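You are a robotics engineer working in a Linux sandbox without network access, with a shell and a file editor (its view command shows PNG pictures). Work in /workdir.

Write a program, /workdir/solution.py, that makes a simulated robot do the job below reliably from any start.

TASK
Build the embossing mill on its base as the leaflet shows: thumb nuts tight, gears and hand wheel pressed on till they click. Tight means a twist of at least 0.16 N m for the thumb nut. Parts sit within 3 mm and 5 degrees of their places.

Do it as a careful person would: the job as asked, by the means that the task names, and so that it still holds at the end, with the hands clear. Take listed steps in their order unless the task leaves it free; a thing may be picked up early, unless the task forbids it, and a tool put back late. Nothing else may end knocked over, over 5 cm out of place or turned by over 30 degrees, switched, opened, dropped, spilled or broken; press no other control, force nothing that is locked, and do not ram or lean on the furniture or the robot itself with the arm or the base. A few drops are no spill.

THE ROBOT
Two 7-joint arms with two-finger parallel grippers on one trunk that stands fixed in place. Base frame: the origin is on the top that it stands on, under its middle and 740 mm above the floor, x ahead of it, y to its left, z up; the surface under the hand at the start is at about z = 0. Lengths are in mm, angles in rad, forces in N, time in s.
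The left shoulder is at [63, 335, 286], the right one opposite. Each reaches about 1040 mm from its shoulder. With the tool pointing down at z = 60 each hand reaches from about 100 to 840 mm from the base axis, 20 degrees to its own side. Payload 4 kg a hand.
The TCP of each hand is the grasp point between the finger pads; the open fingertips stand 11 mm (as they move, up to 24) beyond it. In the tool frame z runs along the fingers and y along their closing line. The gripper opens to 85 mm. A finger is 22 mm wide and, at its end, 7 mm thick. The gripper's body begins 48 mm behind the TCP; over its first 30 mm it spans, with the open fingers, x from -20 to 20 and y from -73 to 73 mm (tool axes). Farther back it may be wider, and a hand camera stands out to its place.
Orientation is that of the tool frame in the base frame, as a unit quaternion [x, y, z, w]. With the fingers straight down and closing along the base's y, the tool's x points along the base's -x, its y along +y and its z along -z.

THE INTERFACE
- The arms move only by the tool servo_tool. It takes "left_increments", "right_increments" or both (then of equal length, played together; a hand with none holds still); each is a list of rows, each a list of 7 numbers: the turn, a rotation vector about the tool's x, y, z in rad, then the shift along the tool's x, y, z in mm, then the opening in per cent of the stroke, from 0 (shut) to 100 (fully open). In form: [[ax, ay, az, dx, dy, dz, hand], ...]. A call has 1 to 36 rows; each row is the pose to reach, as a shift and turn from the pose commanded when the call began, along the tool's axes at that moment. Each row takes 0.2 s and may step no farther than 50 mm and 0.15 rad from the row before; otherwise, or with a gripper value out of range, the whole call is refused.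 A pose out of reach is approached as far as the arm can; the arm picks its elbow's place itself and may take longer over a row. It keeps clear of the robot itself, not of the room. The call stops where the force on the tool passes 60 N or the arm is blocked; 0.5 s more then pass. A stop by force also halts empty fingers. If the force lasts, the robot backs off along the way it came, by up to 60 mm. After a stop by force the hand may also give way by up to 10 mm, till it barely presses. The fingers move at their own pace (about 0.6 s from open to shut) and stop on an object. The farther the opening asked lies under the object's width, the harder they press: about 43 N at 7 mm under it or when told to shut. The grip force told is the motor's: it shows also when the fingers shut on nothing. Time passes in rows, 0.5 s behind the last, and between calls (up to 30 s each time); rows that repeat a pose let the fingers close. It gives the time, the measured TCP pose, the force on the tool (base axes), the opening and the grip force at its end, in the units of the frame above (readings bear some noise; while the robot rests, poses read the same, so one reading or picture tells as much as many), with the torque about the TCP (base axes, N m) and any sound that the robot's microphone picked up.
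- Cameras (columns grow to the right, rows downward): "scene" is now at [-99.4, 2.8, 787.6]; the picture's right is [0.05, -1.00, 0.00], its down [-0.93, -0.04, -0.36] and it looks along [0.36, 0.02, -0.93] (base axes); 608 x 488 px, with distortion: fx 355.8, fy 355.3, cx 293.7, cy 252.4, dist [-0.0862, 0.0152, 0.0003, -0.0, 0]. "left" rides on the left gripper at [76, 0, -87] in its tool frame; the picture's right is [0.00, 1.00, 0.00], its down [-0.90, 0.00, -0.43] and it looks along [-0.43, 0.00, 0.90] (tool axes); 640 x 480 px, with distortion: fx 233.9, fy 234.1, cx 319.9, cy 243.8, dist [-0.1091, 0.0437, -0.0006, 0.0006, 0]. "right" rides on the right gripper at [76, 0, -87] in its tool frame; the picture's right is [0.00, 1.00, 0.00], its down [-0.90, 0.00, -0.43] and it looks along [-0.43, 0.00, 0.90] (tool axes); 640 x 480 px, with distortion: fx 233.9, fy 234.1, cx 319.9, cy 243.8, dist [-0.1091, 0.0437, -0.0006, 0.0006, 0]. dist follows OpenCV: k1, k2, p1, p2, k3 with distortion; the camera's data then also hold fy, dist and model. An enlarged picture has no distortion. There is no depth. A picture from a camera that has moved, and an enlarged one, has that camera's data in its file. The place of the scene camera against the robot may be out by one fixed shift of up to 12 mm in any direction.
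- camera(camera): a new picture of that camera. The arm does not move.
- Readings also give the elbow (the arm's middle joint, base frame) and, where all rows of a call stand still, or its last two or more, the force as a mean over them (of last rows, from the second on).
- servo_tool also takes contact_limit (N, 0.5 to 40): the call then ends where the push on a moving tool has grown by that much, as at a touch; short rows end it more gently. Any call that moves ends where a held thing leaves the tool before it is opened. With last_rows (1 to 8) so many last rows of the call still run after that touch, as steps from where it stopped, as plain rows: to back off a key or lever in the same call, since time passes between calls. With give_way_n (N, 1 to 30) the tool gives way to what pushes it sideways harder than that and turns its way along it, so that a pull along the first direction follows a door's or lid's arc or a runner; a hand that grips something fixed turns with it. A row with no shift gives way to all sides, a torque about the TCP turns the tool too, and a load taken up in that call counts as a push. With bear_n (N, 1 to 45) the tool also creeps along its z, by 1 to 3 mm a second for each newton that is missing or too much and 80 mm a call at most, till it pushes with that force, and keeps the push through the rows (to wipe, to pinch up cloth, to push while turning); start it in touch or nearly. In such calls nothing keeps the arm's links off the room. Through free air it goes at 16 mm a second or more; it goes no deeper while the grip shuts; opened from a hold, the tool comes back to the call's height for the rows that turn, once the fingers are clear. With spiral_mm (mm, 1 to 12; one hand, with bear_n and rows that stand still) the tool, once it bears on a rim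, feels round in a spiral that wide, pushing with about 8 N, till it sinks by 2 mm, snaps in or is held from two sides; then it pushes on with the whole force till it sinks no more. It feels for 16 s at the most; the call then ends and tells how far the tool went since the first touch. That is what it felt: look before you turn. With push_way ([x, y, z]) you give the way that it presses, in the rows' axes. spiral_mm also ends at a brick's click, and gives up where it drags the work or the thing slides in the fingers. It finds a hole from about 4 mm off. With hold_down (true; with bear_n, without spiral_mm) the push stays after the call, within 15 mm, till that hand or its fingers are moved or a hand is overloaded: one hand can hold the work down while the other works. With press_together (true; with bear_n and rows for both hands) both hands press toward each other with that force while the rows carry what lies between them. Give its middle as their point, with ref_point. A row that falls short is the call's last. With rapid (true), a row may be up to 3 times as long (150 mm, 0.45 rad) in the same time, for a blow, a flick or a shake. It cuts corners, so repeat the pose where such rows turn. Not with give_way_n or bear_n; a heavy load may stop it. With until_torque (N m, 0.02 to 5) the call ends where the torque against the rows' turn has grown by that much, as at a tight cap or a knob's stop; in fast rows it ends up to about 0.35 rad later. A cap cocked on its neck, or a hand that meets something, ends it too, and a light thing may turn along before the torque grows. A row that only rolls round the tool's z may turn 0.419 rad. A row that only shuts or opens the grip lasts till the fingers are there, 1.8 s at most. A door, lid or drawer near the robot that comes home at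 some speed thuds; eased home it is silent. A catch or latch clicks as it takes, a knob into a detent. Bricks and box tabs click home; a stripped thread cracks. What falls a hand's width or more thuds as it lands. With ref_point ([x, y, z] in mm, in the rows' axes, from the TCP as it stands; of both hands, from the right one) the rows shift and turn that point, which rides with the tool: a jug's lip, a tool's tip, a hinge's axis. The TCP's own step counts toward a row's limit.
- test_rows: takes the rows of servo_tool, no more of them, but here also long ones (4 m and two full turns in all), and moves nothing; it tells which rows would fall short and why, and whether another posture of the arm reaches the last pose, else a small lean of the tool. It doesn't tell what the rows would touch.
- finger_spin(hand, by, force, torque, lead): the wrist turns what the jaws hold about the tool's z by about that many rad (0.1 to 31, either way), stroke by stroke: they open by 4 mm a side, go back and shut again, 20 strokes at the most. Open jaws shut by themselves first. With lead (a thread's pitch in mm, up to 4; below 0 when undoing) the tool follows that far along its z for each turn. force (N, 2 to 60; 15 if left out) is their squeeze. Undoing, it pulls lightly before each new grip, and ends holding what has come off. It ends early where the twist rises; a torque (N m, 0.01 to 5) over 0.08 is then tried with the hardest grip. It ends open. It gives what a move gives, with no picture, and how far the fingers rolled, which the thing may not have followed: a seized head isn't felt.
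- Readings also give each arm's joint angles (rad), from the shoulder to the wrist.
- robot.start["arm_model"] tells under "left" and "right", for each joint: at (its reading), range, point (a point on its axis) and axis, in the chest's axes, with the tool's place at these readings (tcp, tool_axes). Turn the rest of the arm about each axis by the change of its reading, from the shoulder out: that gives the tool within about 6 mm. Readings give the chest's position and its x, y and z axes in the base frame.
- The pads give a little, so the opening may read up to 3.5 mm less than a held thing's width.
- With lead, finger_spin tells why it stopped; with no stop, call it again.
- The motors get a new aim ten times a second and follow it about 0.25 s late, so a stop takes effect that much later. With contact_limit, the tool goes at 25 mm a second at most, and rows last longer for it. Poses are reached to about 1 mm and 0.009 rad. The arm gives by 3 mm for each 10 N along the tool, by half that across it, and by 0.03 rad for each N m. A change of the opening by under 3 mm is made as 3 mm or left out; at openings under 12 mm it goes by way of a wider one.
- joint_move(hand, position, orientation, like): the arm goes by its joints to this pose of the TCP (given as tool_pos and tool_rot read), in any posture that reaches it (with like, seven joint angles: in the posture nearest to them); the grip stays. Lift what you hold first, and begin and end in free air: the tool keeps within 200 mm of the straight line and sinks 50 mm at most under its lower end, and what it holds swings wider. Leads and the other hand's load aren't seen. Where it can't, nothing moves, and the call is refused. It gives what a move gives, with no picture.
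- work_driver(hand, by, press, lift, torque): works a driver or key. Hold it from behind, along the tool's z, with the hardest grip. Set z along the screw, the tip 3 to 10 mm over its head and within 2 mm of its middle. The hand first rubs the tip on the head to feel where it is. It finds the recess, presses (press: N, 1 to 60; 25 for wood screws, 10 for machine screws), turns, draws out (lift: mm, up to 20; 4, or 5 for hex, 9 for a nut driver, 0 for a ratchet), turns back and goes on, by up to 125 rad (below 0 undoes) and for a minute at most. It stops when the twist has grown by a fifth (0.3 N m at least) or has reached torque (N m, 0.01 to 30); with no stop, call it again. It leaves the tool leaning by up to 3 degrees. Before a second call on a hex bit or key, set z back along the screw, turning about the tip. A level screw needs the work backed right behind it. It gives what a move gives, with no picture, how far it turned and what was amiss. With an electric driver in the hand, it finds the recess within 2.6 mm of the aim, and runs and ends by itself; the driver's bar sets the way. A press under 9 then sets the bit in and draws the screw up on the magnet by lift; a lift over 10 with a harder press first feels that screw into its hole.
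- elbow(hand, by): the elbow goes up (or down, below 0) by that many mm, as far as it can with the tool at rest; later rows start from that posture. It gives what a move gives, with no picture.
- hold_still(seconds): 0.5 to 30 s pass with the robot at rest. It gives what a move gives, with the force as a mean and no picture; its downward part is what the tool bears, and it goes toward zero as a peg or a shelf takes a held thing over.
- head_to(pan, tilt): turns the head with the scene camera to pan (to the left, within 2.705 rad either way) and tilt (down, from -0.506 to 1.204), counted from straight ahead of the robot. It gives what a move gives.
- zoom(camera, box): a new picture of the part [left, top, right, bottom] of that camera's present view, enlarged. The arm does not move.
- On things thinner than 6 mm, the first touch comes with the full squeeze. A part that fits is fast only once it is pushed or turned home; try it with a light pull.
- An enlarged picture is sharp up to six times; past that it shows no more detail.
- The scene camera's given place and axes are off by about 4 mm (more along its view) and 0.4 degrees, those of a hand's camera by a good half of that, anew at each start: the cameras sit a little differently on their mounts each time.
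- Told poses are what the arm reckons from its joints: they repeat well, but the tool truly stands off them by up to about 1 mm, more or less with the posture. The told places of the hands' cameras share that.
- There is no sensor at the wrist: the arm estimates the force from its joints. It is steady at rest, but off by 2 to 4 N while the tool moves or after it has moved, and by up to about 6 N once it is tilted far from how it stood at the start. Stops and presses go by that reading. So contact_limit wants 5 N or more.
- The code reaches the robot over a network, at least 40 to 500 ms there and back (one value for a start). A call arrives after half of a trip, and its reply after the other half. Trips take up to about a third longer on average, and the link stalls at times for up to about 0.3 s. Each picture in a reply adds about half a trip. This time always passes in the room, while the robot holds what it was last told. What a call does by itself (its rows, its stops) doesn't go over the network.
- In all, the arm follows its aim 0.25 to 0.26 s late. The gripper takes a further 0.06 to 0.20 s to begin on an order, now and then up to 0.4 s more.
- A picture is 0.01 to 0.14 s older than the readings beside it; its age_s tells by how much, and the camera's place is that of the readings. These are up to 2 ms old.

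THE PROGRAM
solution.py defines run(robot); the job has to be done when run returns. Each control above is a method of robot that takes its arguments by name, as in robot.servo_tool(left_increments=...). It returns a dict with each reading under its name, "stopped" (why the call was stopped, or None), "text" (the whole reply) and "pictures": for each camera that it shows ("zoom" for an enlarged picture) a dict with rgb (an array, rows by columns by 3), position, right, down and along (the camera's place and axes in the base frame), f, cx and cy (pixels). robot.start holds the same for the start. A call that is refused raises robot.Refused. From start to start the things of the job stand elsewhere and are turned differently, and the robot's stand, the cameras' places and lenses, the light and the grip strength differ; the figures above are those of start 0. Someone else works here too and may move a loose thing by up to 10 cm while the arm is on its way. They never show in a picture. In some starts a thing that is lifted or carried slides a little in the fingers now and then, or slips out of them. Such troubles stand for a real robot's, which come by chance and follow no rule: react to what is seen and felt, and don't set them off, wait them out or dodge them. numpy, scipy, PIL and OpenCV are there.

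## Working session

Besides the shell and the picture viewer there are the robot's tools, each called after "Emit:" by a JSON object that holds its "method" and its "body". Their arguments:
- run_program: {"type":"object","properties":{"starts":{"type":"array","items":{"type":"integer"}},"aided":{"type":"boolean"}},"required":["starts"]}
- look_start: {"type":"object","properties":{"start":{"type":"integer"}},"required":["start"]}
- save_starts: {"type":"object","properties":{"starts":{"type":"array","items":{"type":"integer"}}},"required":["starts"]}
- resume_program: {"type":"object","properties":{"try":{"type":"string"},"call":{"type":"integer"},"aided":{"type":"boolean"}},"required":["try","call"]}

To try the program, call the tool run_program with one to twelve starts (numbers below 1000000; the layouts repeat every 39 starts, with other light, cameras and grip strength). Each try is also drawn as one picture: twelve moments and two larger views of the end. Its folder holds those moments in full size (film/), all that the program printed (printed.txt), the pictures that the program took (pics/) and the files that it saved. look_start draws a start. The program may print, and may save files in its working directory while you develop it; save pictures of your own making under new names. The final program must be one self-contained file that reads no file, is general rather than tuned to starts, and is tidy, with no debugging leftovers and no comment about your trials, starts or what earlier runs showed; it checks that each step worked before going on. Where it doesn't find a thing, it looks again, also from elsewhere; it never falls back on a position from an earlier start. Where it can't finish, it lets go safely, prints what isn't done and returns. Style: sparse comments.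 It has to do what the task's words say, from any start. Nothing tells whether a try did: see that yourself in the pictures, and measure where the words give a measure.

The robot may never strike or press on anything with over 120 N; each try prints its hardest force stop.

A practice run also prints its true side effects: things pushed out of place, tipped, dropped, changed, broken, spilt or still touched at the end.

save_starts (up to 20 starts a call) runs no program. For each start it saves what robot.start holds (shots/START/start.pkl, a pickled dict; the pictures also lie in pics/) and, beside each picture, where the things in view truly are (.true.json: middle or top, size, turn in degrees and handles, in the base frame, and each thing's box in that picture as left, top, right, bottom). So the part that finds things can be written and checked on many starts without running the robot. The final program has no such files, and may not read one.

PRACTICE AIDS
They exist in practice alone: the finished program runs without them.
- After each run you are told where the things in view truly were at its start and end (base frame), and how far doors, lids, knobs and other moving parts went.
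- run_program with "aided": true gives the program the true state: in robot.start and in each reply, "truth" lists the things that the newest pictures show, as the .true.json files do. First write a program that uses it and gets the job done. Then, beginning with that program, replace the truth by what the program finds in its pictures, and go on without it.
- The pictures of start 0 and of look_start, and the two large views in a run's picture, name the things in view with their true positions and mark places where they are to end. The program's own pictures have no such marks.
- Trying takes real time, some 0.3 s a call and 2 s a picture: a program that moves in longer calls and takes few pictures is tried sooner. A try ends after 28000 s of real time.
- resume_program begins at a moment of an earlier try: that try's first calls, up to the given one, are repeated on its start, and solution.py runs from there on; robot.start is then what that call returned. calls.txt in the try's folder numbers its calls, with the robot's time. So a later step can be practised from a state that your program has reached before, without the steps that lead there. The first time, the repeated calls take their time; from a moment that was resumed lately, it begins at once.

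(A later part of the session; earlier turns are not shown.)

View /workdir/view/a.jpg

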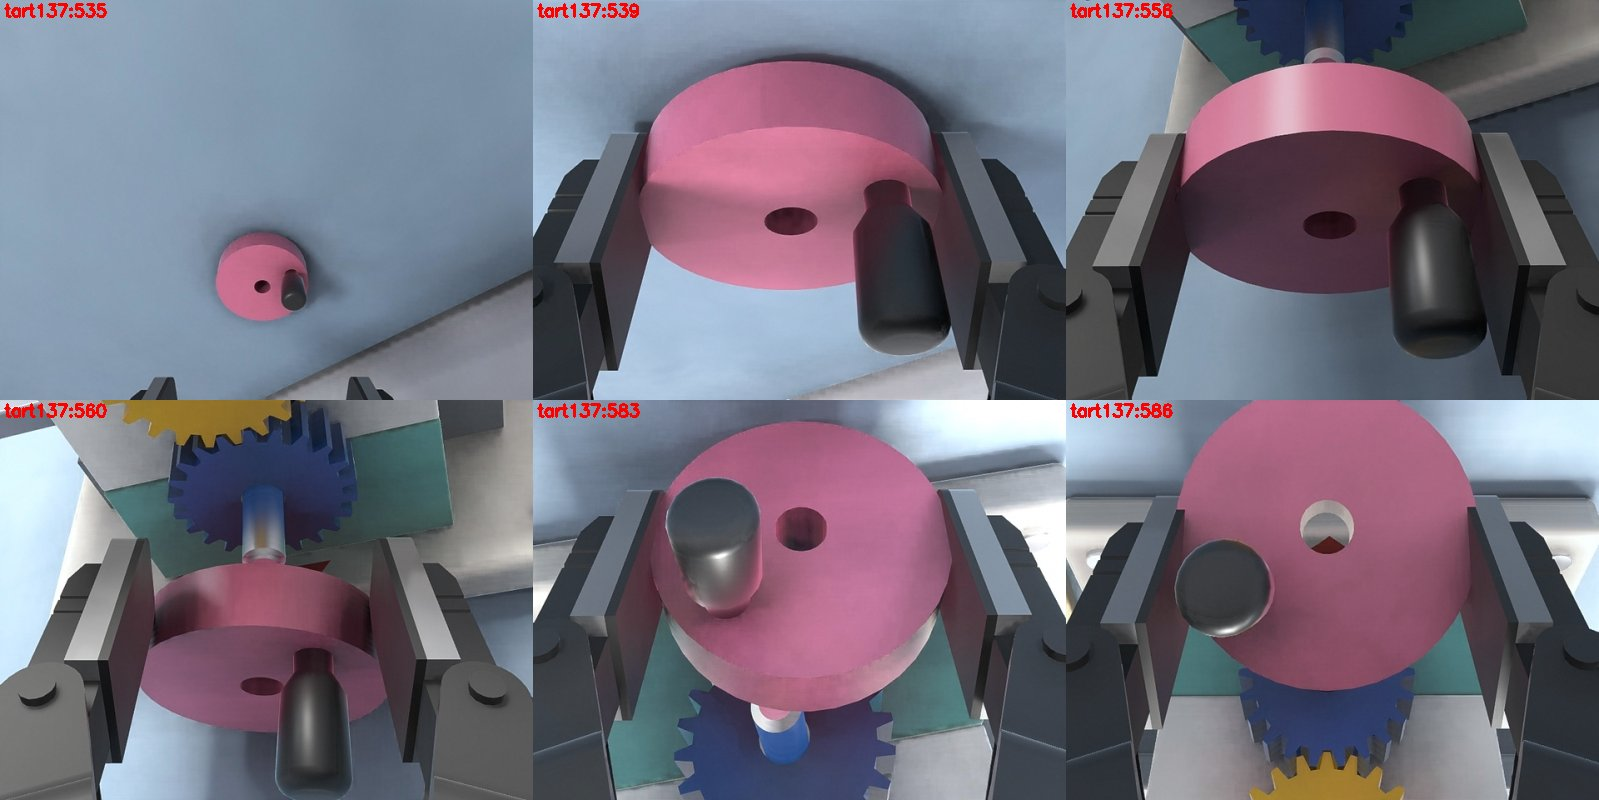

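```bash
cd /workdir; wc -l src/*.py; cat src/00_head.py src/50_arm.py src/70_motion.py
```

```text
    80 src/00_head.py
   150 src/10_shapes.py
   117 src/20_vision.py
   175 src/30_parts.py
   138 src/40_detect.py
    51 src/45_stereo.py
   162 src/50_arm.py
   259 src/60_world.py
   321 src/70_motion.py
   156 src/80_plan.py
   268 src/85_fit.py
   405 src/90_job.py
  2282 total
"""Builds the embossing mill: finds each part, plans a grasp that also suits its seat, fits it and checks it."""
import collections
import contextlib
import copy
import functools
import itertools

import cv2
import numpy as np
from numpy import pi
from numpy.linalg import inv, norm
from scipy.optimize import least_squares
from scipy.spatial import cKDTree
from scipy.spatial.transform import Rotation

X, Y, Z = np.eye(3)


class Trouble(Exception):
    """A step did not work; it may be tried again."""


class Hopeless(Exception):
    """Every way to go on has been tried."""


@contextlib.contextmanager
def excused():
    try:
        yield
    except Trouble as trouble:
        print(f'{trouble}; trying another way')


def frame(R=np.eye(3), p=(0, 0, 0)):
    T = np.eye(4)
    T[:3, :3], T[:3, 3] = R, p
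    return T


def shift(*p):
    return frame(p=np.ravel(p))


def turn(vector):
    return frame(Rotation.from_rotvec(vector).as_matrix())


def nudge(x):
    return shift(x[:3]) @ turn(x[3:6])


def carry(T, points):
    return np.asarray(points, float) @ T[:3, :3].T + T[:3, 3]


def unit(v):
    return v / norm(v, axis=-1, keepdims=True)


def rotvec(T):
    return Rotation.from_matrix(T[..., :3, :3]).as_rotvec()


def angle(A, B):
    """By how much two poses are turned against each other."""
    return np.arccos(np.clip(((A[..., :3, :3] * B[..., :3, :3]).sum((-1, -2)) - 1) / 2, -1, 1))


def apart(A, B):
    return norm(A[..., :3, 3] - B[..., :3, 3], axis=-1)


def between(A, B, t):
    return frame(A[:3, :3], A[:3, 3] + t * (B[:3, 3] - A[:3, 3])) @ turn(t * rotvec(inv(A) @ B))


def spaced(lo, hi, step):
    n = max(1, int(round((hi - lo) / step)))
    return lo + (np.arange(n) + 0.5) * (hi - lo) / n


# ---------------------------------------------------------------- the robot's build

def fingertip(gap):
    """How far the fingers reach past the TCP at this opening."""
    return np.sqrt(57.5 ** 2 - (gap / 2 - 5.5) ** 2) - 33


@functools.lru_cache(None)
def hand_shape(gap, slim=False):
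    """The hand with room to spare or, if slim, only what surely hides a held part from its camera."""
    g, tip = gap / 2, fingertip(gap)
    finger = [(11, (g, g + 7.5), (tip - 38, tip)), (7.5, (g, g + 13.5), (tip - 40, tip - 7)), (14, (g, g + 33), (tip - 60, tip - 40)),
              (19.5, (g if slim else min(g, 7 + g / 3), g + 13), (-80, tip - 43)), (14, (g, g / 2 + 53), (-66, tip - 56))]
    boxes = finger + [(x, (-b, -a), z) for x, (a, b), z in finger]
    if slim:
        return Shape([Solid(*box, edged=False) for box in boxes + [(20, 42, (-95, -60))]])
    boxes += [(20, 42, (-95, -48)), (14, 69, (-98, -56 - g / 4)), (30, 38, (-95, -79)), ((-58, -30), 20, (-122, -79)),
              ((62, 102), 16, (-120, -89)), ((30, 90), 12, (-122, -104)), ((30, 86), 46, (-172, -141))]
    return Shape([Solid(*box, edged=False) for box in boxes] + [rod(39, (-150, -95), edged=False), rod(47, (-175, -141), edged=False)])


COLUMN = Shape([rod(48, (0, 240), edged=False), rod(66, (230, 335), edged=False), Solid((-72, 0), 44, (0, 90), edged=False)])


def mast(pan):
    T = turn(Z * pan)
    return [(block(47, 47, (0, 100), 2), T), (block((-75, 82), 28, (92, 118)), T), (block((-200, -50), 70, (650, 850)), T),
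            strut(carry(T, (-10, 0, 100)), carry(T, (-138, 0, 660)), 32)]


def zyz(R):
    """Both sets of angles about z, y and z that make up each rotation."""
    a = np.c_[np.arctan2(R[:, 1, 2], R[:, 0, 2]), np.arccos(np.clip(R[:, 2, 2], -1, 1)), np.arctan2(R[:, 2, 1], -R[:, 2, 0])]
    return a, a * (1, -1, 1) + (pi, 0, pi)


class Chain:
    """An arm's kinematics; joint angles come in rows."""

    def __init__(self, model, chest):
        self.at, (self.lo, self.hi) = np.array(model['at']), np.array(model['range']).T
        self.point, axis = carry(chest, model['point']), unit(np.array(model['axis'])) @ chest[:3, :3].T
        self.axis, self.cross = axis, np.array([np.cross(np.eye(3), a) for a in axis])
        self.tool = chest @ frame(Rotation.from_matrix(np.array(model['tool_axes']).T).as_matrix(), model['tcp'])
        upright, P, A = (a[0] for a in self.fk(np.zeros(7)))
        self.upright, self.sign = upright[:3, :3], np.sign(A.sum(1))
        self.shoulder = np.r_[P[0, :2], P[1, 2]]
        self.upper, self.fore, self.hand = P[3, 2] - P[1, 2], P[5, 2] - P[3, 2], upright[2, 3] - P[5, 2]

    def fk(self, q):
        q = np.atleast_2d(q) - self.at
        steps = np.eye(3) + np.sin(q)[..., None, None] * self.cross + (1 - np.cos(q))[..., None, None] * (self.cross @ self.cross)
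        R, t, P, A = np.eye(3), 0, np.empty((len(q), 7, 3)), np.empty((len(q), 7, 3))
        for i in range(7):
            P[:, i], A[:, i] = R @ self.point[i] + t, R @ self.axis[i]
            R = R @ steps[:, i]
            t = P[:, i] - R @ self.point[i]
        T = np.tile(np.eye(4), (len(q), 1, 1))
        T[:, :3, :3], T[:, :3, 3] = R, t
        return T @ self.tool, P, A

    def reach(self, q, goal, steps=2):
        """The nearest joint angles for the goal, which is how the arm itself follows a row, and the miss that is left."""
        for k in range(steps + 1):
            T, P, A = self.fk(q)
            R = goal[:3, :3] @ T[:, :3, :3].transpose(0, 2, 1)
            miss = np.hstack([(goal[:3, 3] - T[:, :3, 3]) / 300, (R[:, [2, 0, 1], [1, 2, 0]] - R[:, [1, 2, 0], [2, 0, 1]]) / 2])
            if k == steps:
                return q, 300 * norm(miss, axis=1)
            arms, i, j = (T[:, None, :3, 3] - P) / 300, [1, 2, 0], [2, 0, 1]
            J = np.concatenate([A[..., i] * arms[..., j] - A[..., j] * arms[..., i], A], 2)
            step = (J @ np.linalg.solve(J.transpose(0, 2, 1) @ J + 1e-4 * np.eye(6), miss[..., None]))[..., 0]
            q = q + step * np.minimum(1, 0.5 / (np.abs(step).max(1, keepdims=True) + 1e-9))

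    def follow(self, q, poses):
        """Joint angles along the poses, for each of the first postures; nan from where the arm cannot follow."""
        track = [np.atleast_2d(q)]
        alive, least = np.ones(len(track[0]), bool), np.minimum(self.margin(track[0]) - 0.02, 0)
        for pose in poses:
            q = np.full_like(track[0], np.nan)
            if alive.any():
                ahead, miss = self.reach(track[-1][alive], pose)
                good = (miss < 1.5) & (self.margin(ahead) > least[alive]) & (np.abs(ahead - track[-1][alive]).max(1) < 0.6)
                alive[alive] = good
                q[alive] = ahead[good]
            track.append(q)
        return np.stack(track, 1)

    def margin(self, q):
        """How far the joints may still turn before they come near a stop or stretch the arm."""
        return np.minimum(np.minimum(q - self.lo, self.hi - q).min(-1) - 0.05, q[..., 3] - 0.3)

    def postures(self, goal):
        """Joint angles for the goal with the elbow up or swung aside."""
        wrist = goal[:3, 3] - self.hand * goal[:3, 2] - self.shoulder
        bend = (wrist @ wrist - self.upper ** 2 - self.fore ** 2) / (2 * self.upper * self.fore)
        if not np.cos(self.hi[3]) < bend < 0.97:
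            return np.zeros((0, 7))
        bend = np.arccos(bend)
        lean = np.arctan2(norm(wrist[:2]), wrist[2]) - np.arctan2(self.fore * np.sin(bend), self.upper + self.fore * np.cos(bend))
        swings = np.array([0, 0.2, -0.2, 0.45, -0.45, 0.75, -0.75, 1.1, -1.1])
        upper = Rotation.from_rotvec(np.outer(swings, unit(wrist))) * Rotation.from_euler('ZY', [np.arctan2(wrist[1], wrist[0]), lean])
        fore = (upper * Rotation.from_rotvec(Y * bend)).inv().as_matrix() @ goal[:3, :3] @ self.upright.T
        q = np.vstack([np.c_[a, np.full(len(a), bend), b] for a in zyz(upper.as_matrix()) for b in zyz(fore)]) * self.sign
        q = (q + pi) % (2 * pi) - pi
        q, miss = self.reach(q[(np.abs(q[:, 2]) < 2.2) & (np.abs(q[:, 4]) < 2.2)], goal)
        return q[(miss < 1) & (self.margin(q) > 0)]

    def wander(self, q):
        """How far the elbow may be off its forecast: near a joint's stop the arm swings it as it sees fit."""
        margin = np.delete(np.minimum(q - self.lo, self.hi - q), 3, -1).min(-1)
        return 12 * np.clip((0.45 - np.nan_to_num(margin)) / 0.15, 0, 1)

    def clearance(self, q, obstacles, stray=None):
        """The room that is left round the links, up to 48 mm, for joint angles of any shape."""
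        T, P, _ = self.fk(np.nan_to_num(q.reshape(-1, 7)))
        joints = np.stack([P[:, 1], P[:, 3], P[:, 5], P[:, 6]], 1)
        along = np.r_[np.linspace(0.4, 1, 5), np.linspace(1.15, 2, 7), np.linspace(2.3, 2.9, 3)]
        link, part = np.minimum(along.astype(int), 2), (along - np.minimum(along.astype(int), 2))[:, None]
        points = joints[:, link] * (1 - part) + joints[:, link + 1] * part
        stray = self.wander(q) if stray is None else stray
        radius = np.where(along == 1, 62, 50) + np.outer(stray, np.maximum(1 - np.abs(along - 1), 0))
        room = (np.minimum(distances(points, obstacles, radius.max() + 48), points[..., 2]) - radius).min(1)
        own = norm(points[:, 7:] - np.clip(points[:, 7:], self.shoulder * (1, 1, 0), self.shoulder), axis=2).min(1) - 105
        return np.where(np.isnan(q[..., 0]), -np.inf, np.minimum(np.minimum(room, own), 48).reshape(q.shape[:-1]))

    def swing(self, q):
        """How far the elbow is swung from its highest place."""
        P = self.fk(q)[1]
        along = P[:, 5] - P[:, 1]
        return np.arccos(np.clip((unit(np.cross(along, P[:, 3] - P[:, 1])) * unit(np.cross(along, Z))).sum(1), -1, 1))

    def awkward(self, q):
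        return self.swing(q) + np.maximum(np.abs(q) - (2.5, 1.8, 1.5, 2.35, 1.3, 1.85, 2.3), 0) @ (1, 1, 0.5, 2, 1, 2, 1)

    def column(self):
        return COLUMN, shift(self.shoulder * (1, 1, 0))

    def stood_up(self):
        return [self.column(), strut(self.shoulder, self.shoulder + (-45, 0, 470), 60)]

    def links(self, q):
        P = self.fk(q)[1][0]
        return [strut(P[1], P[3] + 45 * unit(P[3] - P[1]), 58), strut(P[3], P[5] + 40 * unit(P[5] - P[3]), 52), strut(P[5], P[6], 47)]


def line(start, *ends, step=48.0):
    """Poses along straight moves from start through the ends, as rows may take them."""
    poses = []
    for end in ends:
        n = max(apart(start, end) / step, angle(start, end) / 0.14)
        n = int(np.ceil(n - 1e-4))
        poses += [between(start, end, k / n) for k in range(1, n + 1)]
        start = end
    return poses


def upright(yaw, tilt=0.0):
    """The tool pointing down, its fingers swung by tilt to the camera's side."""
    return turn(Z * yaw) @ turn(Y * (pi + tilt))


# ---------------------------------------------------------------- moving and looking

LINK_ROOM, TRAVEL_ROOM, RELEASE_SPARE, ELBOW_DRIFT = 10.0, 15.0, 7.0, 25.0


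class Slipped(Trouble):
    """The held part has left the fingers."""


class Link:
    """The robot, its newest readings and the clicks heard so far."""

    def __init__(self, robot):
        self.robot, self.readings, self.clicks = robot, dict(robot.start), 0

    def __call__(self, control, **arguments):
        try:
            reply = getattr(self.robot, control)(**{k: np.asarray(v).tolist() for k, v in arguments.items()})
        except self.robot.Refused as refusal:
            raise Trouble(f'{control} was refused: {refusal}')
        self.readings.update(reply)
        self.clicks += any(word in str(reply.get('heard')) for word in ('click', 'snap'))
        return reply


class Camera:
    def __init__(self, link, name):
        picture = link.readings['pictures'][name]
        self.link, self.name, self.mount, self.correction = link, name, camera_frame(picture), np.eye(4)
        self.matrix = np.array([[picture['f'], 0, picture['cx']], [0, picture['fy'], picture['cy']], [0, 0, 1]])
        self.dist, self.size = np.array(picture['dist']), np.array(picture['rgb'].shape[1::-1])

    def view(self, points=None, blockers=(), carrier=np.eye(4)):
        """An enlarged picture that takes in the points as far as it can, or the whole field."""
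        lo, hi = np.zeros(2), self.size
        if points is not None:
            local = carry(inv(carrier @ self.mount), points)
            local[:, 2] = np.maximum(local[:, 2], 0.55 * norm(local[:, :2], axis=1))
            pixels = cv2.projectPoints(local, 0 * Z, 0 * Z, self.matrix, self.dist)[0][:, 0]
            lo, hi = np.clip([pixels.min(0), pixels.max(0)], 0, self.size)
            extent = self.size * np.clip(((hi - lo) / self.size).max(), 1 / 6, 1)
            lo = np.clip((lo + hi - extent) / 2, 0, self.size - extent)
            hi = lo + extent
        picture = self.link('zoom', camera=self.name, box=np.r_[lo, hi].astype(int))['pictures']['zoom']
        return View(picture, self.correction, blockers)


def round_about(centre, radius):
    angles = spaced(0, 2 * pi, 0.5)
    return centre + radius * np.c_[np.cos(angles), np.sin(angles), 0 * angles]


def raised(pose, level):
    return shift(0, 0, max(0.0, level - pose[2, 3])) @ pose


def sweep_room(points, poses, obstacles, limit):
    """The least distance from the obstacles and from the bench top, for points that ride along the poses."""
    cloud = np.vstack([carry(T, points) for T in poses])
    return distances(cloud, obstacles, limit).min(), cloud[:, 2].min()


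class Arm:
    def __init__(self, link, side, world):
        start = link.readings
        self.link, self.side, self.world, self.other = link, side, world, None
        self.chain = Chain(start['arm_model'][side], frame(np.array(start['chest axes']).T, start['chest position']))
        self.camera = Camera(link, side)
        self.camera.mount = inv(self.tool) @ self.camera.mount
        self.opening, self.load, self.held, self.parked, self.setbacks = 85.0, None, None, False, []

    def read(self, what):
        return np.array(self.link.readings[f'{self.side}_{what}'])

    @property
    def tool(self):
        return frame(Rotation.from_quat(self.read('tool_rot')).as_matrix(), self.read('tool_pos'))

    @property
    def q(self):
        return self.read('joint angles')

    @property
    def gap(self):
        return float(np.clip(self.read('finger_gap'), 0, 85))

    def bodies(self):
        return [self.chain.column(), *self.chain.links(self.q), (hand_shape(round(self.gap)), self.tool)]

    def obstacles(self, but=None, whole=True):
        """What this arm has to keep off; unless whole, the other arm is taken to be parked."""
        return self.world.obstacles(but or self.load) + (self.other.bodies() if whole else self.other.chain.stood_up())

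    def look(self, points, mill=True):
        blockers = self.bodies() + self.other.bodies() + self.world.mast + self.world.furniture + self.world.built * mill
        return self.camera.view(points, blockers, self.tool)

    def look_round(self, points):
        """Views from here and from up to three places beside."""
        start, views = self.tool, [self.look(points)]
        for k in (0, 2, 4, 1, 3, 5):
            way = line(self.tool, shift(45 * turn(Z * k * pi / 3)[:3, 0]) @ start)
            if len(views) < 4 and self.room(way, self.gap) > TRAVEL_ROOM and self.router().follow(self.q, way) is not None:
                self.play(way, settle=2)
                views.append(self.look(points))
        return views

    def viewpoint(self, target, turned, distance):
        pose = shift(target) @ turned
        return pose @ shift(-self.camera.mount[:3, 3] - distance * unit(Z - 0.25 * X))

    def play(self, poses, opening=None, settle=0, **options):
        """Runs through the poses; tells whether the last was reached. Only with options may the arm stop early."""
        self.opening, self.parked = self.opening if opening is None else min(opening, 85.0), False
        ahead = list(poses) or [self.tool]
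        goal = ahead[-1]
        ahead += [goal] * settle
        while ahead:
            batch, ahead = ahead[:36], ahead[36:]
            steps = [inv(self.tool) @ T for T in batch]
            rows = [np.r_[rotvec(T), T[:3, 3], max(self.opening, 0) / 0.85] for T in steps]
            stopped = self.link('servo_tool', **{f'{self.side}_increments': rows}, **options)['stopped']
            self.check_load()
            if self.load is None and 'left the tool' in str(stopped):
                # What the fingertips only pushed on counts as held, so its parting ends the call.
                rest = batch[int(np.argmin([apart(self.tool, T) + 300 * angle(self.tool, T) for T in batch])):] + ahead
                ahead, stopped = line(self.tool, rest[0]) + rest[1:], None
            elif stopped:
                break
        reached = apart(self.tool, goal) < 4 and angle(self.tool, goal) < 0.04
        if not reached and not options and (stopped or not self.straight(goal, settle=1, contact_limit=20)):
            raise Trouble(f'the {self.side} arm fell short: {stopped}')
        return reached and not stopped

    def check_load(self):
        if self.load is not None:
            self.load.pose = self.tool @ self.held
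            if self.gap < self.opening + 3.5:
                name, self.load = self.load.kind.name, None
                raise Slipped(f'the {name} left the fingers')

    def straight(self, *ends, step=45.0, **options):
        return self.play(line(self.tool, *ends, step=step), **options)

    def grip(self, opening):
        self.play([], opening, contact_limit=40)

    def let_go(self, away):
        self.load = None
        self.grip(self.gap + RELEASE_SPARE)
        self.straight(shift(away) @ self.tool, settle=1)

    def sight_load(self):
        """Finds how the part sits in the fingers, in which it may have slid or turned; tells how well it fits the picture, unless hidden."""
        kind, tool, found = self.load.kind, self.tool, []
        pose = self.load.pose = tool @ self.held
        view = self.camera.view(self.load.surround(1.3), [(hand_shape(round(self.gap), True), tool)] + self.world.built + self.world.mast, tool)
        if edge_score(view, kind.detail, pose)[1] < 0.1:
            return 1.0
        pads, sigma = tool @ shift(0, 0, 15), [4, 0.8, 4, 0.006, 0.08, 0.006, 0.1 if kind.round else 1e-4]
        starts = [(0, 2, 0, 0), (0, -2, 0, 0), *itertools.product((0, 6, -6, 12, -12, 18, -18), [0], (0, 7, -6), (0, 0.15, -0.15, 0.32, -0.32))]
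        for tried, (*slid, pivot) in enumerate(sorted(starts, key=lambda s: norm(np.multiply(s, (1, 1, 1, 45)))), 1):
            for look in kind.lookalikes if kind.round else HALF_TURN[:1]:
                def poses(x):
                    return [pads @ nudge(x) @ shift(slid) @ turn(Y * pivot) @ inv(pads) @ pose @ look @ turn(Z * x[6])]

                fitted = poses(align([view], kind.detail, poses, sigma, [4.5, 3.5, 3, 2, 1.5, 1, 0.6][2 * (tried == 1):]))[0]
                slide = norm(carry(fitted, kind.shape.mid) - carry(pose, kind.shape.mid)) + 45 * norm(np.cross(fitted[:3, 2], pose[:3, 2]))
                score, share = edge_score(view, kind.detail, fitted)
                found.append((score * min(1, 0.4 + 0.75 * share) - 0.003 * slide, fitted))
            score, best = max(found, key=lambda f: f[0])
            if score > {1: 0.78, 14: 0.7, 47: 0.62}.get(tried, 1):
                break
        if score > 0.4:
            self.load.pose = best
            self.load.orient([view], [self.load])
            self.held = inv(tool) @ self.load.pose
        return score

    def room(self, poses, gap):
        return min(sweep_room(hand_shape(round(gap)).skin[::3], poses, self.obstacles(whole=False) + [self.chain.column()], 25))

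    def press(self, way, force, opening=None, **options):
        """Pushes along the way with the force; tells how far the tool got."""
        start = self.tool
        self.play([start] * 3, opening, bear_n=force, push_way=way @ start[:3, :3], **options)
        return (self.tool - start)[:3, 3] @ way

    def options(self, first, then, obstacles, spare=0.0):
        """Postures at the first pose from which the arm can go straight on through the others, and what each costs."""
        q = self.chain.postures(first)
        if not len(q):
            return q, np.zeros(0)
        track = self.chain.follow(q, line(first, *then, step=60))
        room = self.chain.clearance(track, obstacles).min(1)
        free = (room > LINK_ROOM + spare) & (self.chain.margin(track).min(1) > spare / 150)
        return q[free], self.chain.awkward(track[free, -1]) + np.maximum(45 - room[free], 0) / 40

    def router(self):
        return Router(self, self.gap, self.obstacles(), self.load and (self.load.kind.shape, self.held))

    def travel(self, goal, then=(), opening=None):
        if opening is not None and abs(opening - self.gap) > 3:
            free = [pose for _, pose in self.router().lifts(self.tool) if self.room([pose], opening) > 5]
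            if free and apart(free[0], self.tool) > 1:
                self.straight(free[0])
            self.grip(opening)
        for _ in range(8):
            if self.chain.clearance(self.q, self.obstacles()) < 0:
                self.link('elbow', hand=self.side, by=80)
            if self.proceed(self.router().rows(goal, then), line(goal, *then, step=60)):
                return
        raise Trouble(f'the {self.side} elbow keeps straying')

    def proceed(self, rows, after):
        """Runs the rows, so few at a time that an elbow that takes another way touches nothing; tells whether the way stayed free."""
        router = self.router()
        while rows:
            track = self.chain.follow(self.q, rows)[0, 1:]
            sure = self.chain.clearance(track, router.obstacles, ELBOW_DRIFT * np.arange(1, len(rows) + 1)) > 0
            count = len(rows) if sure.all() else max(np.argmin(sure), 2)
            self.play(rows[:count], settle=2 * (count >= len(rows)))
            rows = rows[count:]
            if router.follow(self.q, rows + after, 4) is None:
                return False
        return True

    def park(self):
        """Stands the arm up, above the other one's work and out of the head's view."""
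        inward = -np.sign(self.chain.shoulder[1])
        for bearing, lean in itertools.product((0.0, 0.5 * inward, -0.5 * inward), (-0.1, 0.1)):
            if not self.parked:
                q = np.r_[bearing * self.chain.sign[0], lean, 0, 0.9, 0, 1.2, np.clip(self.q[6], -2.2, 2.2)]
                with contextlib.suppress(Trouble):
                    self.travel(self.chain.fk(q)[0][0])
                    self.parked = True


class Router:
    """Finds rows up, over and down to a goal that keep the hand and the links free and leave the moves after it open."""

    def __init__(self, arm, gap, obstacles, load=None):
        self.arm, self.chain, self.obstacles = arm, arm.chain, obstacles
        self.solid = obstacles + [arm.chain.column()]
        self.hand = self.body = hand_shape(round(gap)).skin[::3]
        if load:
            self.body = np.vstack([self.hand, carry(load[1], load[0].skin[::3])])
        self.least = min(arm.chain.clearance(arm.q, obstacles) - 2, LINK_ROOM)

    def lifts(self, pose, lean=0.0):
        """Poses above this one with the hand in the open, and what each costs; beside a wall the way up leans off it."""
        found, below, inward = [], pose, unit((self.arm.world.mill - pose)[:3, 3] * (1, 1, 0) + 1e-6)
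        least = min(sweep_room(self.hand, [pose], self.solid, 3)[0] - 2, 1)
        for level in [pose[2, 3]] + [z for z in (90, 120, 150, 200, 250, 320, 420) if z > pose[2, 3] + 10]:
            lifted = shift((level - pose[2, 3]) * (Z + lean * inward)) @ pose
            if sweep_room(self.hand, [below] + line(below, lifted, step=20), self.solid, 3)[0] < least:
                break
            room, lowest = sweep_room(self.body, [lifted], self.solid, 20)
            if min(room, lowest) > TRAVEL_ROOM:
                found.append(((level - pose[2, 3]) / 300 + max(70 - lowest, 0) / 25, lifted))
            below = lifted
        return found + (self.lifts(pose, 0.3) if len(found) < 3 and pose[2, 3] < 200 and not lean else [])

    def landings(self, goal, then, spare=0.0):
        """Cost, posture and pose of the ways to come down to the goal and go on from it."""
        lifts = self.lifts(goal) if sweep_room(self.hand, [goal], self.solid, 3)[0] > 1 else ()
        return [(cost + more, q, end) for cost, end in lifts for q, more in zip(*self.arm.options(end, [goal, *then], self.obstacles, spare))]

    def leg(self, start, q, posture, end=None):
        """Rows that follow the tool as the joints go evenly to the posture; None where the hand would not be free."""
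        steps = np.linspace(q, posture, 25)
        T = self.chain.fk(steps)[0]
        rows = np.r_[0, np.cumsum(np.maximum(apart(T[:-1], T[1:]) / 44, angle(T[:-1], T[1:]) / 0.13) + 1e-6)]
        at = np.linspace(0, rows[-1], 2 * int(rows[-1]) + 3)
        T = self.chain.fk(np.stack([np.interp(at, rows, joint) for joint in steps.T], 1))[0]
        if min(sweep_room(self.body, T[1:-1], self.solid, 20)) > TRAVEL_ROOM - 1:
            return line(start, *T[2:-1:2], T[-1] if end is None else end)

    def follow(self, q, poses, slack=0.0):
        track = self.chain.follow(q, poses)[0]
        if self.chain.clearance(track, self.obstacles).min() > self.least - slack:
            return track[-1]

    def attempts(self, nodes, targets):
        """Pairs of a reached place and a target posture: the direct ones, then ones from ever new places on random detours."""
        def cost(node, target):
            return node[0] + target[0] + 0.3 * np.abs(target[1] - node[1]).max()

        yield from sorted(itertools.product(nodes, targets), key=lambda pair: cost(*pair))[:60]
        rng = np.random.default_rng(0)
        for _ in range(500):
            spent, q, start, rows = min((nodes[i] for i in rng.integers(len(nodes), size=2)), key=lambda n: n[0])
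            toward = rng.uniform(0, 0.7) * (targets[rng.integers(len(targets))][1] - q)
            step = rng.uniform(0.4, 1.2) * rng.normal((0, -0.1, 0, -0.15, 0, 0.1, 0), (0.5, 0.25, 0.5, 0.25, 0.6, 0.5, 0.6))
            leg = self.leg(start, q, np.clip(q + toward + step, self.chain.lo + 0.2, self.chain.hi - 0.2))
            q = self.follow(q, leg) if leg else None
            if q is not None:
                nodes.append((spent + len(leg) / 20, q, leg[-1], rows + leg))
                yield nodes[-1], min(targets, key=lambda target: cost(nodes[-1], target) + rng.uniform(0, 1.5))

    def rows(self, goal, then):
        arm, chain, nodes, targets, found = self.arm, self.chain, [], self.landings(goal, then), []
        if not targets:
            raise Trouble(f'the {arm.side} hand has no room')
        for cost, start in self.lifts(arm.tool):
            q = self.follow(arm.q, line(arm.tool, start))
            if q is not None:
                nodes.append((cost, q, start, line(arm.tool, start)))
        for (spent, q, start, rows), (_, posture, end) in self.attempts(nodes or [(0, arm.q, arm.tool, [])], targets):
            leg = self.leg(start, q, posture, end)
            q = None if leg is None else self.follow(q, leg + line(end, goal) + line(goal, *then, step=60))
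            if q is not None:
                awkward, wanted = chain.awkward(np.array([q, posture]))
                found.append((awkward + (len(rows) + len(leg)) / 40, rows + leg + line(end, goal)))
                if awkward < wanted + 0.6 or len(found) > 5:
                    break
        if not found:
            raise Trouble(f'the {arm.side} arm has no free way')
        return min(found, key=lambda f: f[0])[1]
```

```bash
cd /workdir; cat src/85_fit.py
```

```text
# ---------------------------------------------------------------- seating a part

class Fitting:
    """Slides the held part onto its seat; heights count from there, along the way it comes in."""

    def __init__(self, plan, seat):
        self.plan, self.seat, self.arm, self.thing, self.kind = plan, seat, plan.arm, plan.thing, plan.thing.kind
        self.world, self.place, self.felt = plan.arm.world, plan.arm.world.mill @ seat, np.inf

    @property
    def axis(self):
        return self.place[:3, 2]

    @property
    def height(self):
        return (inv(self.place) @ self.arm.tool @ self.arm.held @ inv(self.plan.twin))[2, 3]

    def tool_at(self, height):
        return self.place @ shift(0, 0, height) @ self.plan.twin @ inv(self.arm.held)

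    def sight_seat(self):
        """The seat as this hand sees it from here, which takes out the arm's own small errors."""
        view = self.arm.look(carry(self.world.mill, BASE.shape.corners), mill=False)
        others = self.world.built[1:] + [self.thing.body]
        mill = fit_pose([view], BASE.shape, self.world.mill, [1, 1, 0.7, 0.002, 0.002, 0.004], [2.5, 2, 1.5, 1, 0.6], others=others)
        self.place = mill @ self.seat

    def advance(self, target, slack, step, force):
        """Goes down to the target, feeling round for the way where the part stands on an edge above the slack."""
        for feel in (True, True, False):
            if self.height > target + 1:
                free = self.height > self.kind.entry + 1
                goal = self.tool_at(target) if free else shift(self.axis * (target - self.height)) @ self.arm.tool
                self.arm.straight(*[self.tool_at(self.kind.entry + 0.5)] * bool(free), goal, step=step, contact_limit=force)
            if self.height < slack:
                return True
            if feel:
                self.arm.press(-self.axis, 9, spiral_mm=3)
        return False

    def enter(self):
        end, slack = self.plan.release + 0.4, max(self.plan.release, self.kind.drop) + 2.5
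        first = max(end, self.kind.entry - 20)
        return self.advance(first, max(first + 2.5, slack), 4, 8) and self.advance(end, slack, 45, 15)

    def withdraw(self):
        return self.axis * (self.kind.entry + HOVER - self.height)

    def offset(self):
        """How far from its seat the part is seen to be."""
        shape, thing, found = self.kind.shape, self.thing, []
        view = self.arm.look(thing.surround(1.4), mill=False)
        others, seated = [body for body in self.world.built if body[1] is not thing.pose], self.place @ self.plan.twin
        for height in (0, 4, 9, 15):
            pose = fit_pose([view], shape, shift(self.axis * height) @ seated, [1, 1, 2, 0.02, 0.02, 0.01], [2.5, 2, 1.5, 1, 0.6], self.place, others)
            found.append((edge_score(view, shape, pose, others)[0] - 0.04 * (height > 0), pose))
        score, pose = max(found, key=lambda f: f[0])
        return score, inv(self.place) @ pose @ inv(self.plan.twin)

    def seen_within(self, height):
        score, offset = self.offset()
        return score > 0.48 and norm(offset[:2, 3]) < 3 and -5 < offset[2, 3] < height

    def landed(self):
        """Whether a part that has left the fingers over its seat has slid on by itself."""
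        tool, entry = self.arm.tool, self.kind.entry
        if self.height < entry - 6 and apart(tool, self.tool_at(self.height)) < 6:
            return True
        return apart(tool, self.tool_at(entry)) < 40 and self.seen_within(THREAD + 4)

    def adapt(self):
        """Fits the plan to how the part really sits in the fingers."""
        plan, grasp, drop = self.plan, self.plan.grasp._replace(pose=inv(self.arm.held)), self.kind.drop + 3
        if apart(grasp.pose, plan.grasp.pose) > 2.5 or angle(grasp.pose, plan.grasp.pose) > 0.05:
            planner, twins = Planner(self.arm, self.thing), [T for T in self.kind.twins if angle(T, plan.twin) < 0.4]
            cost, _, twin, release = planner.placing(grasp, planner.places(grasp, [plan.seat], twins, drop), self.kind.entry, drop)
            if cost == np.inf:
                raise Trouble(f'the {self.kind.name} has slid too far in the fingers')
            self.plan = plan._replace(grasp=grasp, twin=twin, release=release)

    def insert(self):
        arm, kind = self.arm, self.kind
        self.adapt()
        arm.travel(self.tool_at(kind.entry + HOVER), [self.tool_at(self.plan.release)])
        for _ in range(3):
            arm.sight_load()
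            self.adapt()
            self.sight_seat()
            arm.straight(self.tool_at(kind.entry + HOVER), self.tool_at(kind.entry + 5), settle=1)
            if self.enter():
                return
            arm.straight(shift(self.withdraw()) @ arm.tool, settle=1)
        raise Trouble(f'the {kind.name} does not go onto its seat')

    def pushes(self):
        """Openings and tool poses that bring the fingertips near the middle of the part's face, as the tool is turned and otherwise."""
        arm, shape, seat = self.arm, self.kind.shape, self.world.mill @ self.seat
        face = shape.solids[0].hi[2] if self.kind.round else shape.box.hi[2]
        others = [seat @ turn(Z * roll) @ turn(Y * (pi + tilt)) for roll in spaced(0, 2 * pi, 0.4) for tilt in (0, 0.4, -0.4, 0.75, -0.75)]
        for T in [arm.tool] + sorted((T for T in others if T[2, 2] < 0.05), key=lambda T: angle(T, arm.tool) + T[:3, 2] @ self.axis):
            turned, found, obstacles = frame(T[:3, :3]), [], arm.obstacles()
            for gap, x, y in itertools.product((16, 24, 0), (0, 3, -3, 6, -6), (0, 3, -3, 6, -6)):
                tips = carry(turned, [(side, 0, fingertip(gap)) for side in (-11, 11)])
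                leading = np.average(tips, 0, np.exp(-tips @ self.axis))
                aside = np.cross(self.axis, np.cross(carry(turned, (x, y, 0)), self.axis))
                pose = shift(carry(seat, (face + 3.5) * Z) - leading + aside) @ turned
                room = min(sweep_room(hand_shape(gap).skin, [shift(self.axis * h) @ pose for h in (0, 6, 12, 20, 28)], obstacles, 5))
                on_shaft_end = self.kind.round * max(6 - np.hypot(x, max(gap / 2 - abs(y), 0)), 0)
                if room > 1:
                    cost = np.hypot(x, y) / 3 + 0.4 * on_shaft_end + 3 * max(2.2 - room, 0) + 0.02 * abs(gap - 16)
                    found.append((cost, gap, self.place @ inv(seat) @ pose))
            for _, gap, pose in sorted(found, key=lambda f: f[0])[:4:2]:
                clear = shift(self.axis * (max(shape.box.hi[2], self.kind.entry) - 6)) @ pose
                if self.direct(clear, pose) or len(arm.options(clear, [pose], obstacles)[0]):
                    yield gap, clear, pose

    def back(self, clear):
        return shift(self.axis * max((clear - self.arm.tool)[:3, 3] @ self.axis, 0)) @ self.arm.tool

    def direct(self, clear, pose):
        """Whether the hand can go over to the push as it stands, with the elbow free."""
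        arm = self.arm
        return angle(arm.tool, pose) < 0.05 and arm.router().follow(arm.q, line(arm.tool, self.back(clear), clear, pose)) is not None

    def push(self, gap, clear, pose):
        arm = self.arm
        if self.direct(clear, pose):
            arm.straight(self.back(clear), clear)
            arm.grip(gap)
        else:
            arm.travel(clear, [pose], gap)
        arm.straight(shift(self.axis * -2) @ pose, step=5, contact_limit=7)
        self.bear()
        self.felt = distances(carry(arm.tool, hand_shape(gap).skin), [(self.kind.shape, self.place @ self.plan.twin)], 20).min()
        for _ in range(3):
            if arm.straight(self.back(clear), settle=1, contact_limit=20):
                break

    def bear(self):
        self.arm.press(-self.axis, 10)

    def home(self):
        """Whether the part was felt or is seen on its seat."""
        return abs(self.felt) < 2.3 or (not 0 < self.felt < 8 and self.seen_within(2.8))

    def stays(self):
        """Whether a part that is not found to be home had better be left as it is, like one that the posts run through."""
        return bool(self.kind.shape.cuts)

    def finish(self):
        self.arm.let_go(self.withdraw())
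        if self.home():
            return True
        for push in itertools.islice(self.pushes(), 4):
            with excused():
                self.push(*push)
            if self.home():
                return True
        return False

    def run(self):
        try:
            self.insert()
        except Slipped:
            if not self.landed():
                raise
        self.thing.seat = self.seat
        self.thing.pose = self.world.mill @ self.seat @ self.plan.twin
        self.arm.load = None
        if self.finish():
            return True
        if self.stays():
            return False
        self.thing.seat = None
        raise Trouble(f'the {self.kind.name} is not on its seat')


class Screwing(Fitting):
    tight = False

    def enter(self):
        """A nut that is on its post stops where the thread begins."""
        return self.advance(1.5, THREAD + 3, 3, 6) and self.height > THREAD / 2

    @property
    def square(self):
        """Whether the fingers hold the nut so that they can spin it."""
        grasp = inv(self.arm.held)
        tips = carry(grasp, fingertip(self.arm.gap) * Z)
        return self.arm.gap > self.plan.grasp.width - 4 and grasp[2, 2] < -0.9993 and norm(tips[:2]) < 3 and 3 < tips[2] < 11

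    def take_square(self):
        width, found = self.plan.grasp.width, []
        grasp = Grasp(0, shift(0, 0, NUT.bare + fingertip(width)) @ upright(0), width)
        for arm in (self.arm, self.arm.other):
            planner = Planner(arm, self.thing)
            cost, _, twin, _ = planner.placing(grasp, planner.places(grasp, [self.plan.seat], NUT.twins, 0), NUT.entry, 0)
            found.append((cost + 2 * arm.parked, arm, twin))
        cost, arm, twin = min(found, key=lambda f: f[0])
        if cost == np.inf:
            raise Trouble('no hand can spin the nut')
        self.arm, self.plan, arm.held = arm, self.plan._replace(grasp=grasp, twin=twin), inv(grasp.pose)
        arm.other.park()
        arm.travel(self.tool_at(NUT.entry + HOVER), [self.tool_at(0)], width + 12)
        self.sight_seat()
        arm.straight(self.tool_at(NUT.entry + HOVER), self.tool_at(THREAD), contact_limit=9)
        arm.grip(width - 11)

    def spin(self, by):
        """Turns the nut on; tells whether it met the twist."""
        reply = self.arm.link('finger_spin', hand=self.arm.side, by=by, lead=PITCH, torque=TWIST)
        self.arm.opening = self.arm.gap
        return 'twist' in str(reply['stopped'])

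    def screw(self):
        self.arm.press(-self.axis, 5)
        self.tight = any(self.spin(4 * pi) and self.spin(pi / 2) for _ in range(7))
        self.arm.straight(shift(self.withdraw()) @ self.arm.tool, settle=1)

    def home(self):
        return self.tight and super().home()

    def stays(self):
        return self.tight or self.seen_within(THREAD + 4)

    def finish(self):
        if self.square:
            self.screw()
        else:
            self.arm.let_go(self.withdraw())
        for _ in range(3):
            if self.home():
                return True
            if not self.stays():
                break
            with excused():
                self.take_square()
                self.screw()
        return self.home()


class Clicking(Fitting):
    """The grip only slides the part on; the fingertips then push on its face till it clicks."""

    def __init__(self, plan, seat):
        super().__init__(plan, seat)
        self.clicks = self.arm.link.clicks

    def enter(self):
        return self.advance(0, 5, 4, 8)

    def home(self):
        return self.arm.link.clicks > self.clicks

    def stays(self):
        return self.felt > -4

    def bear(self):
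        for force in (24, 35, 45):
            if not self.home():
                self.arm.press(-self.axis, force)
        if not self.home():
            self.arm.straight(shift(self.axis * -3) @ self.arm.tool, step=0.5, settle=2, contact_limit=10)


FITTINGS = {NUT: Screwing, YELLOW_GEAR: Clicking, BLUE_GEAR: Clicking, WHEEL: Clicking}
```

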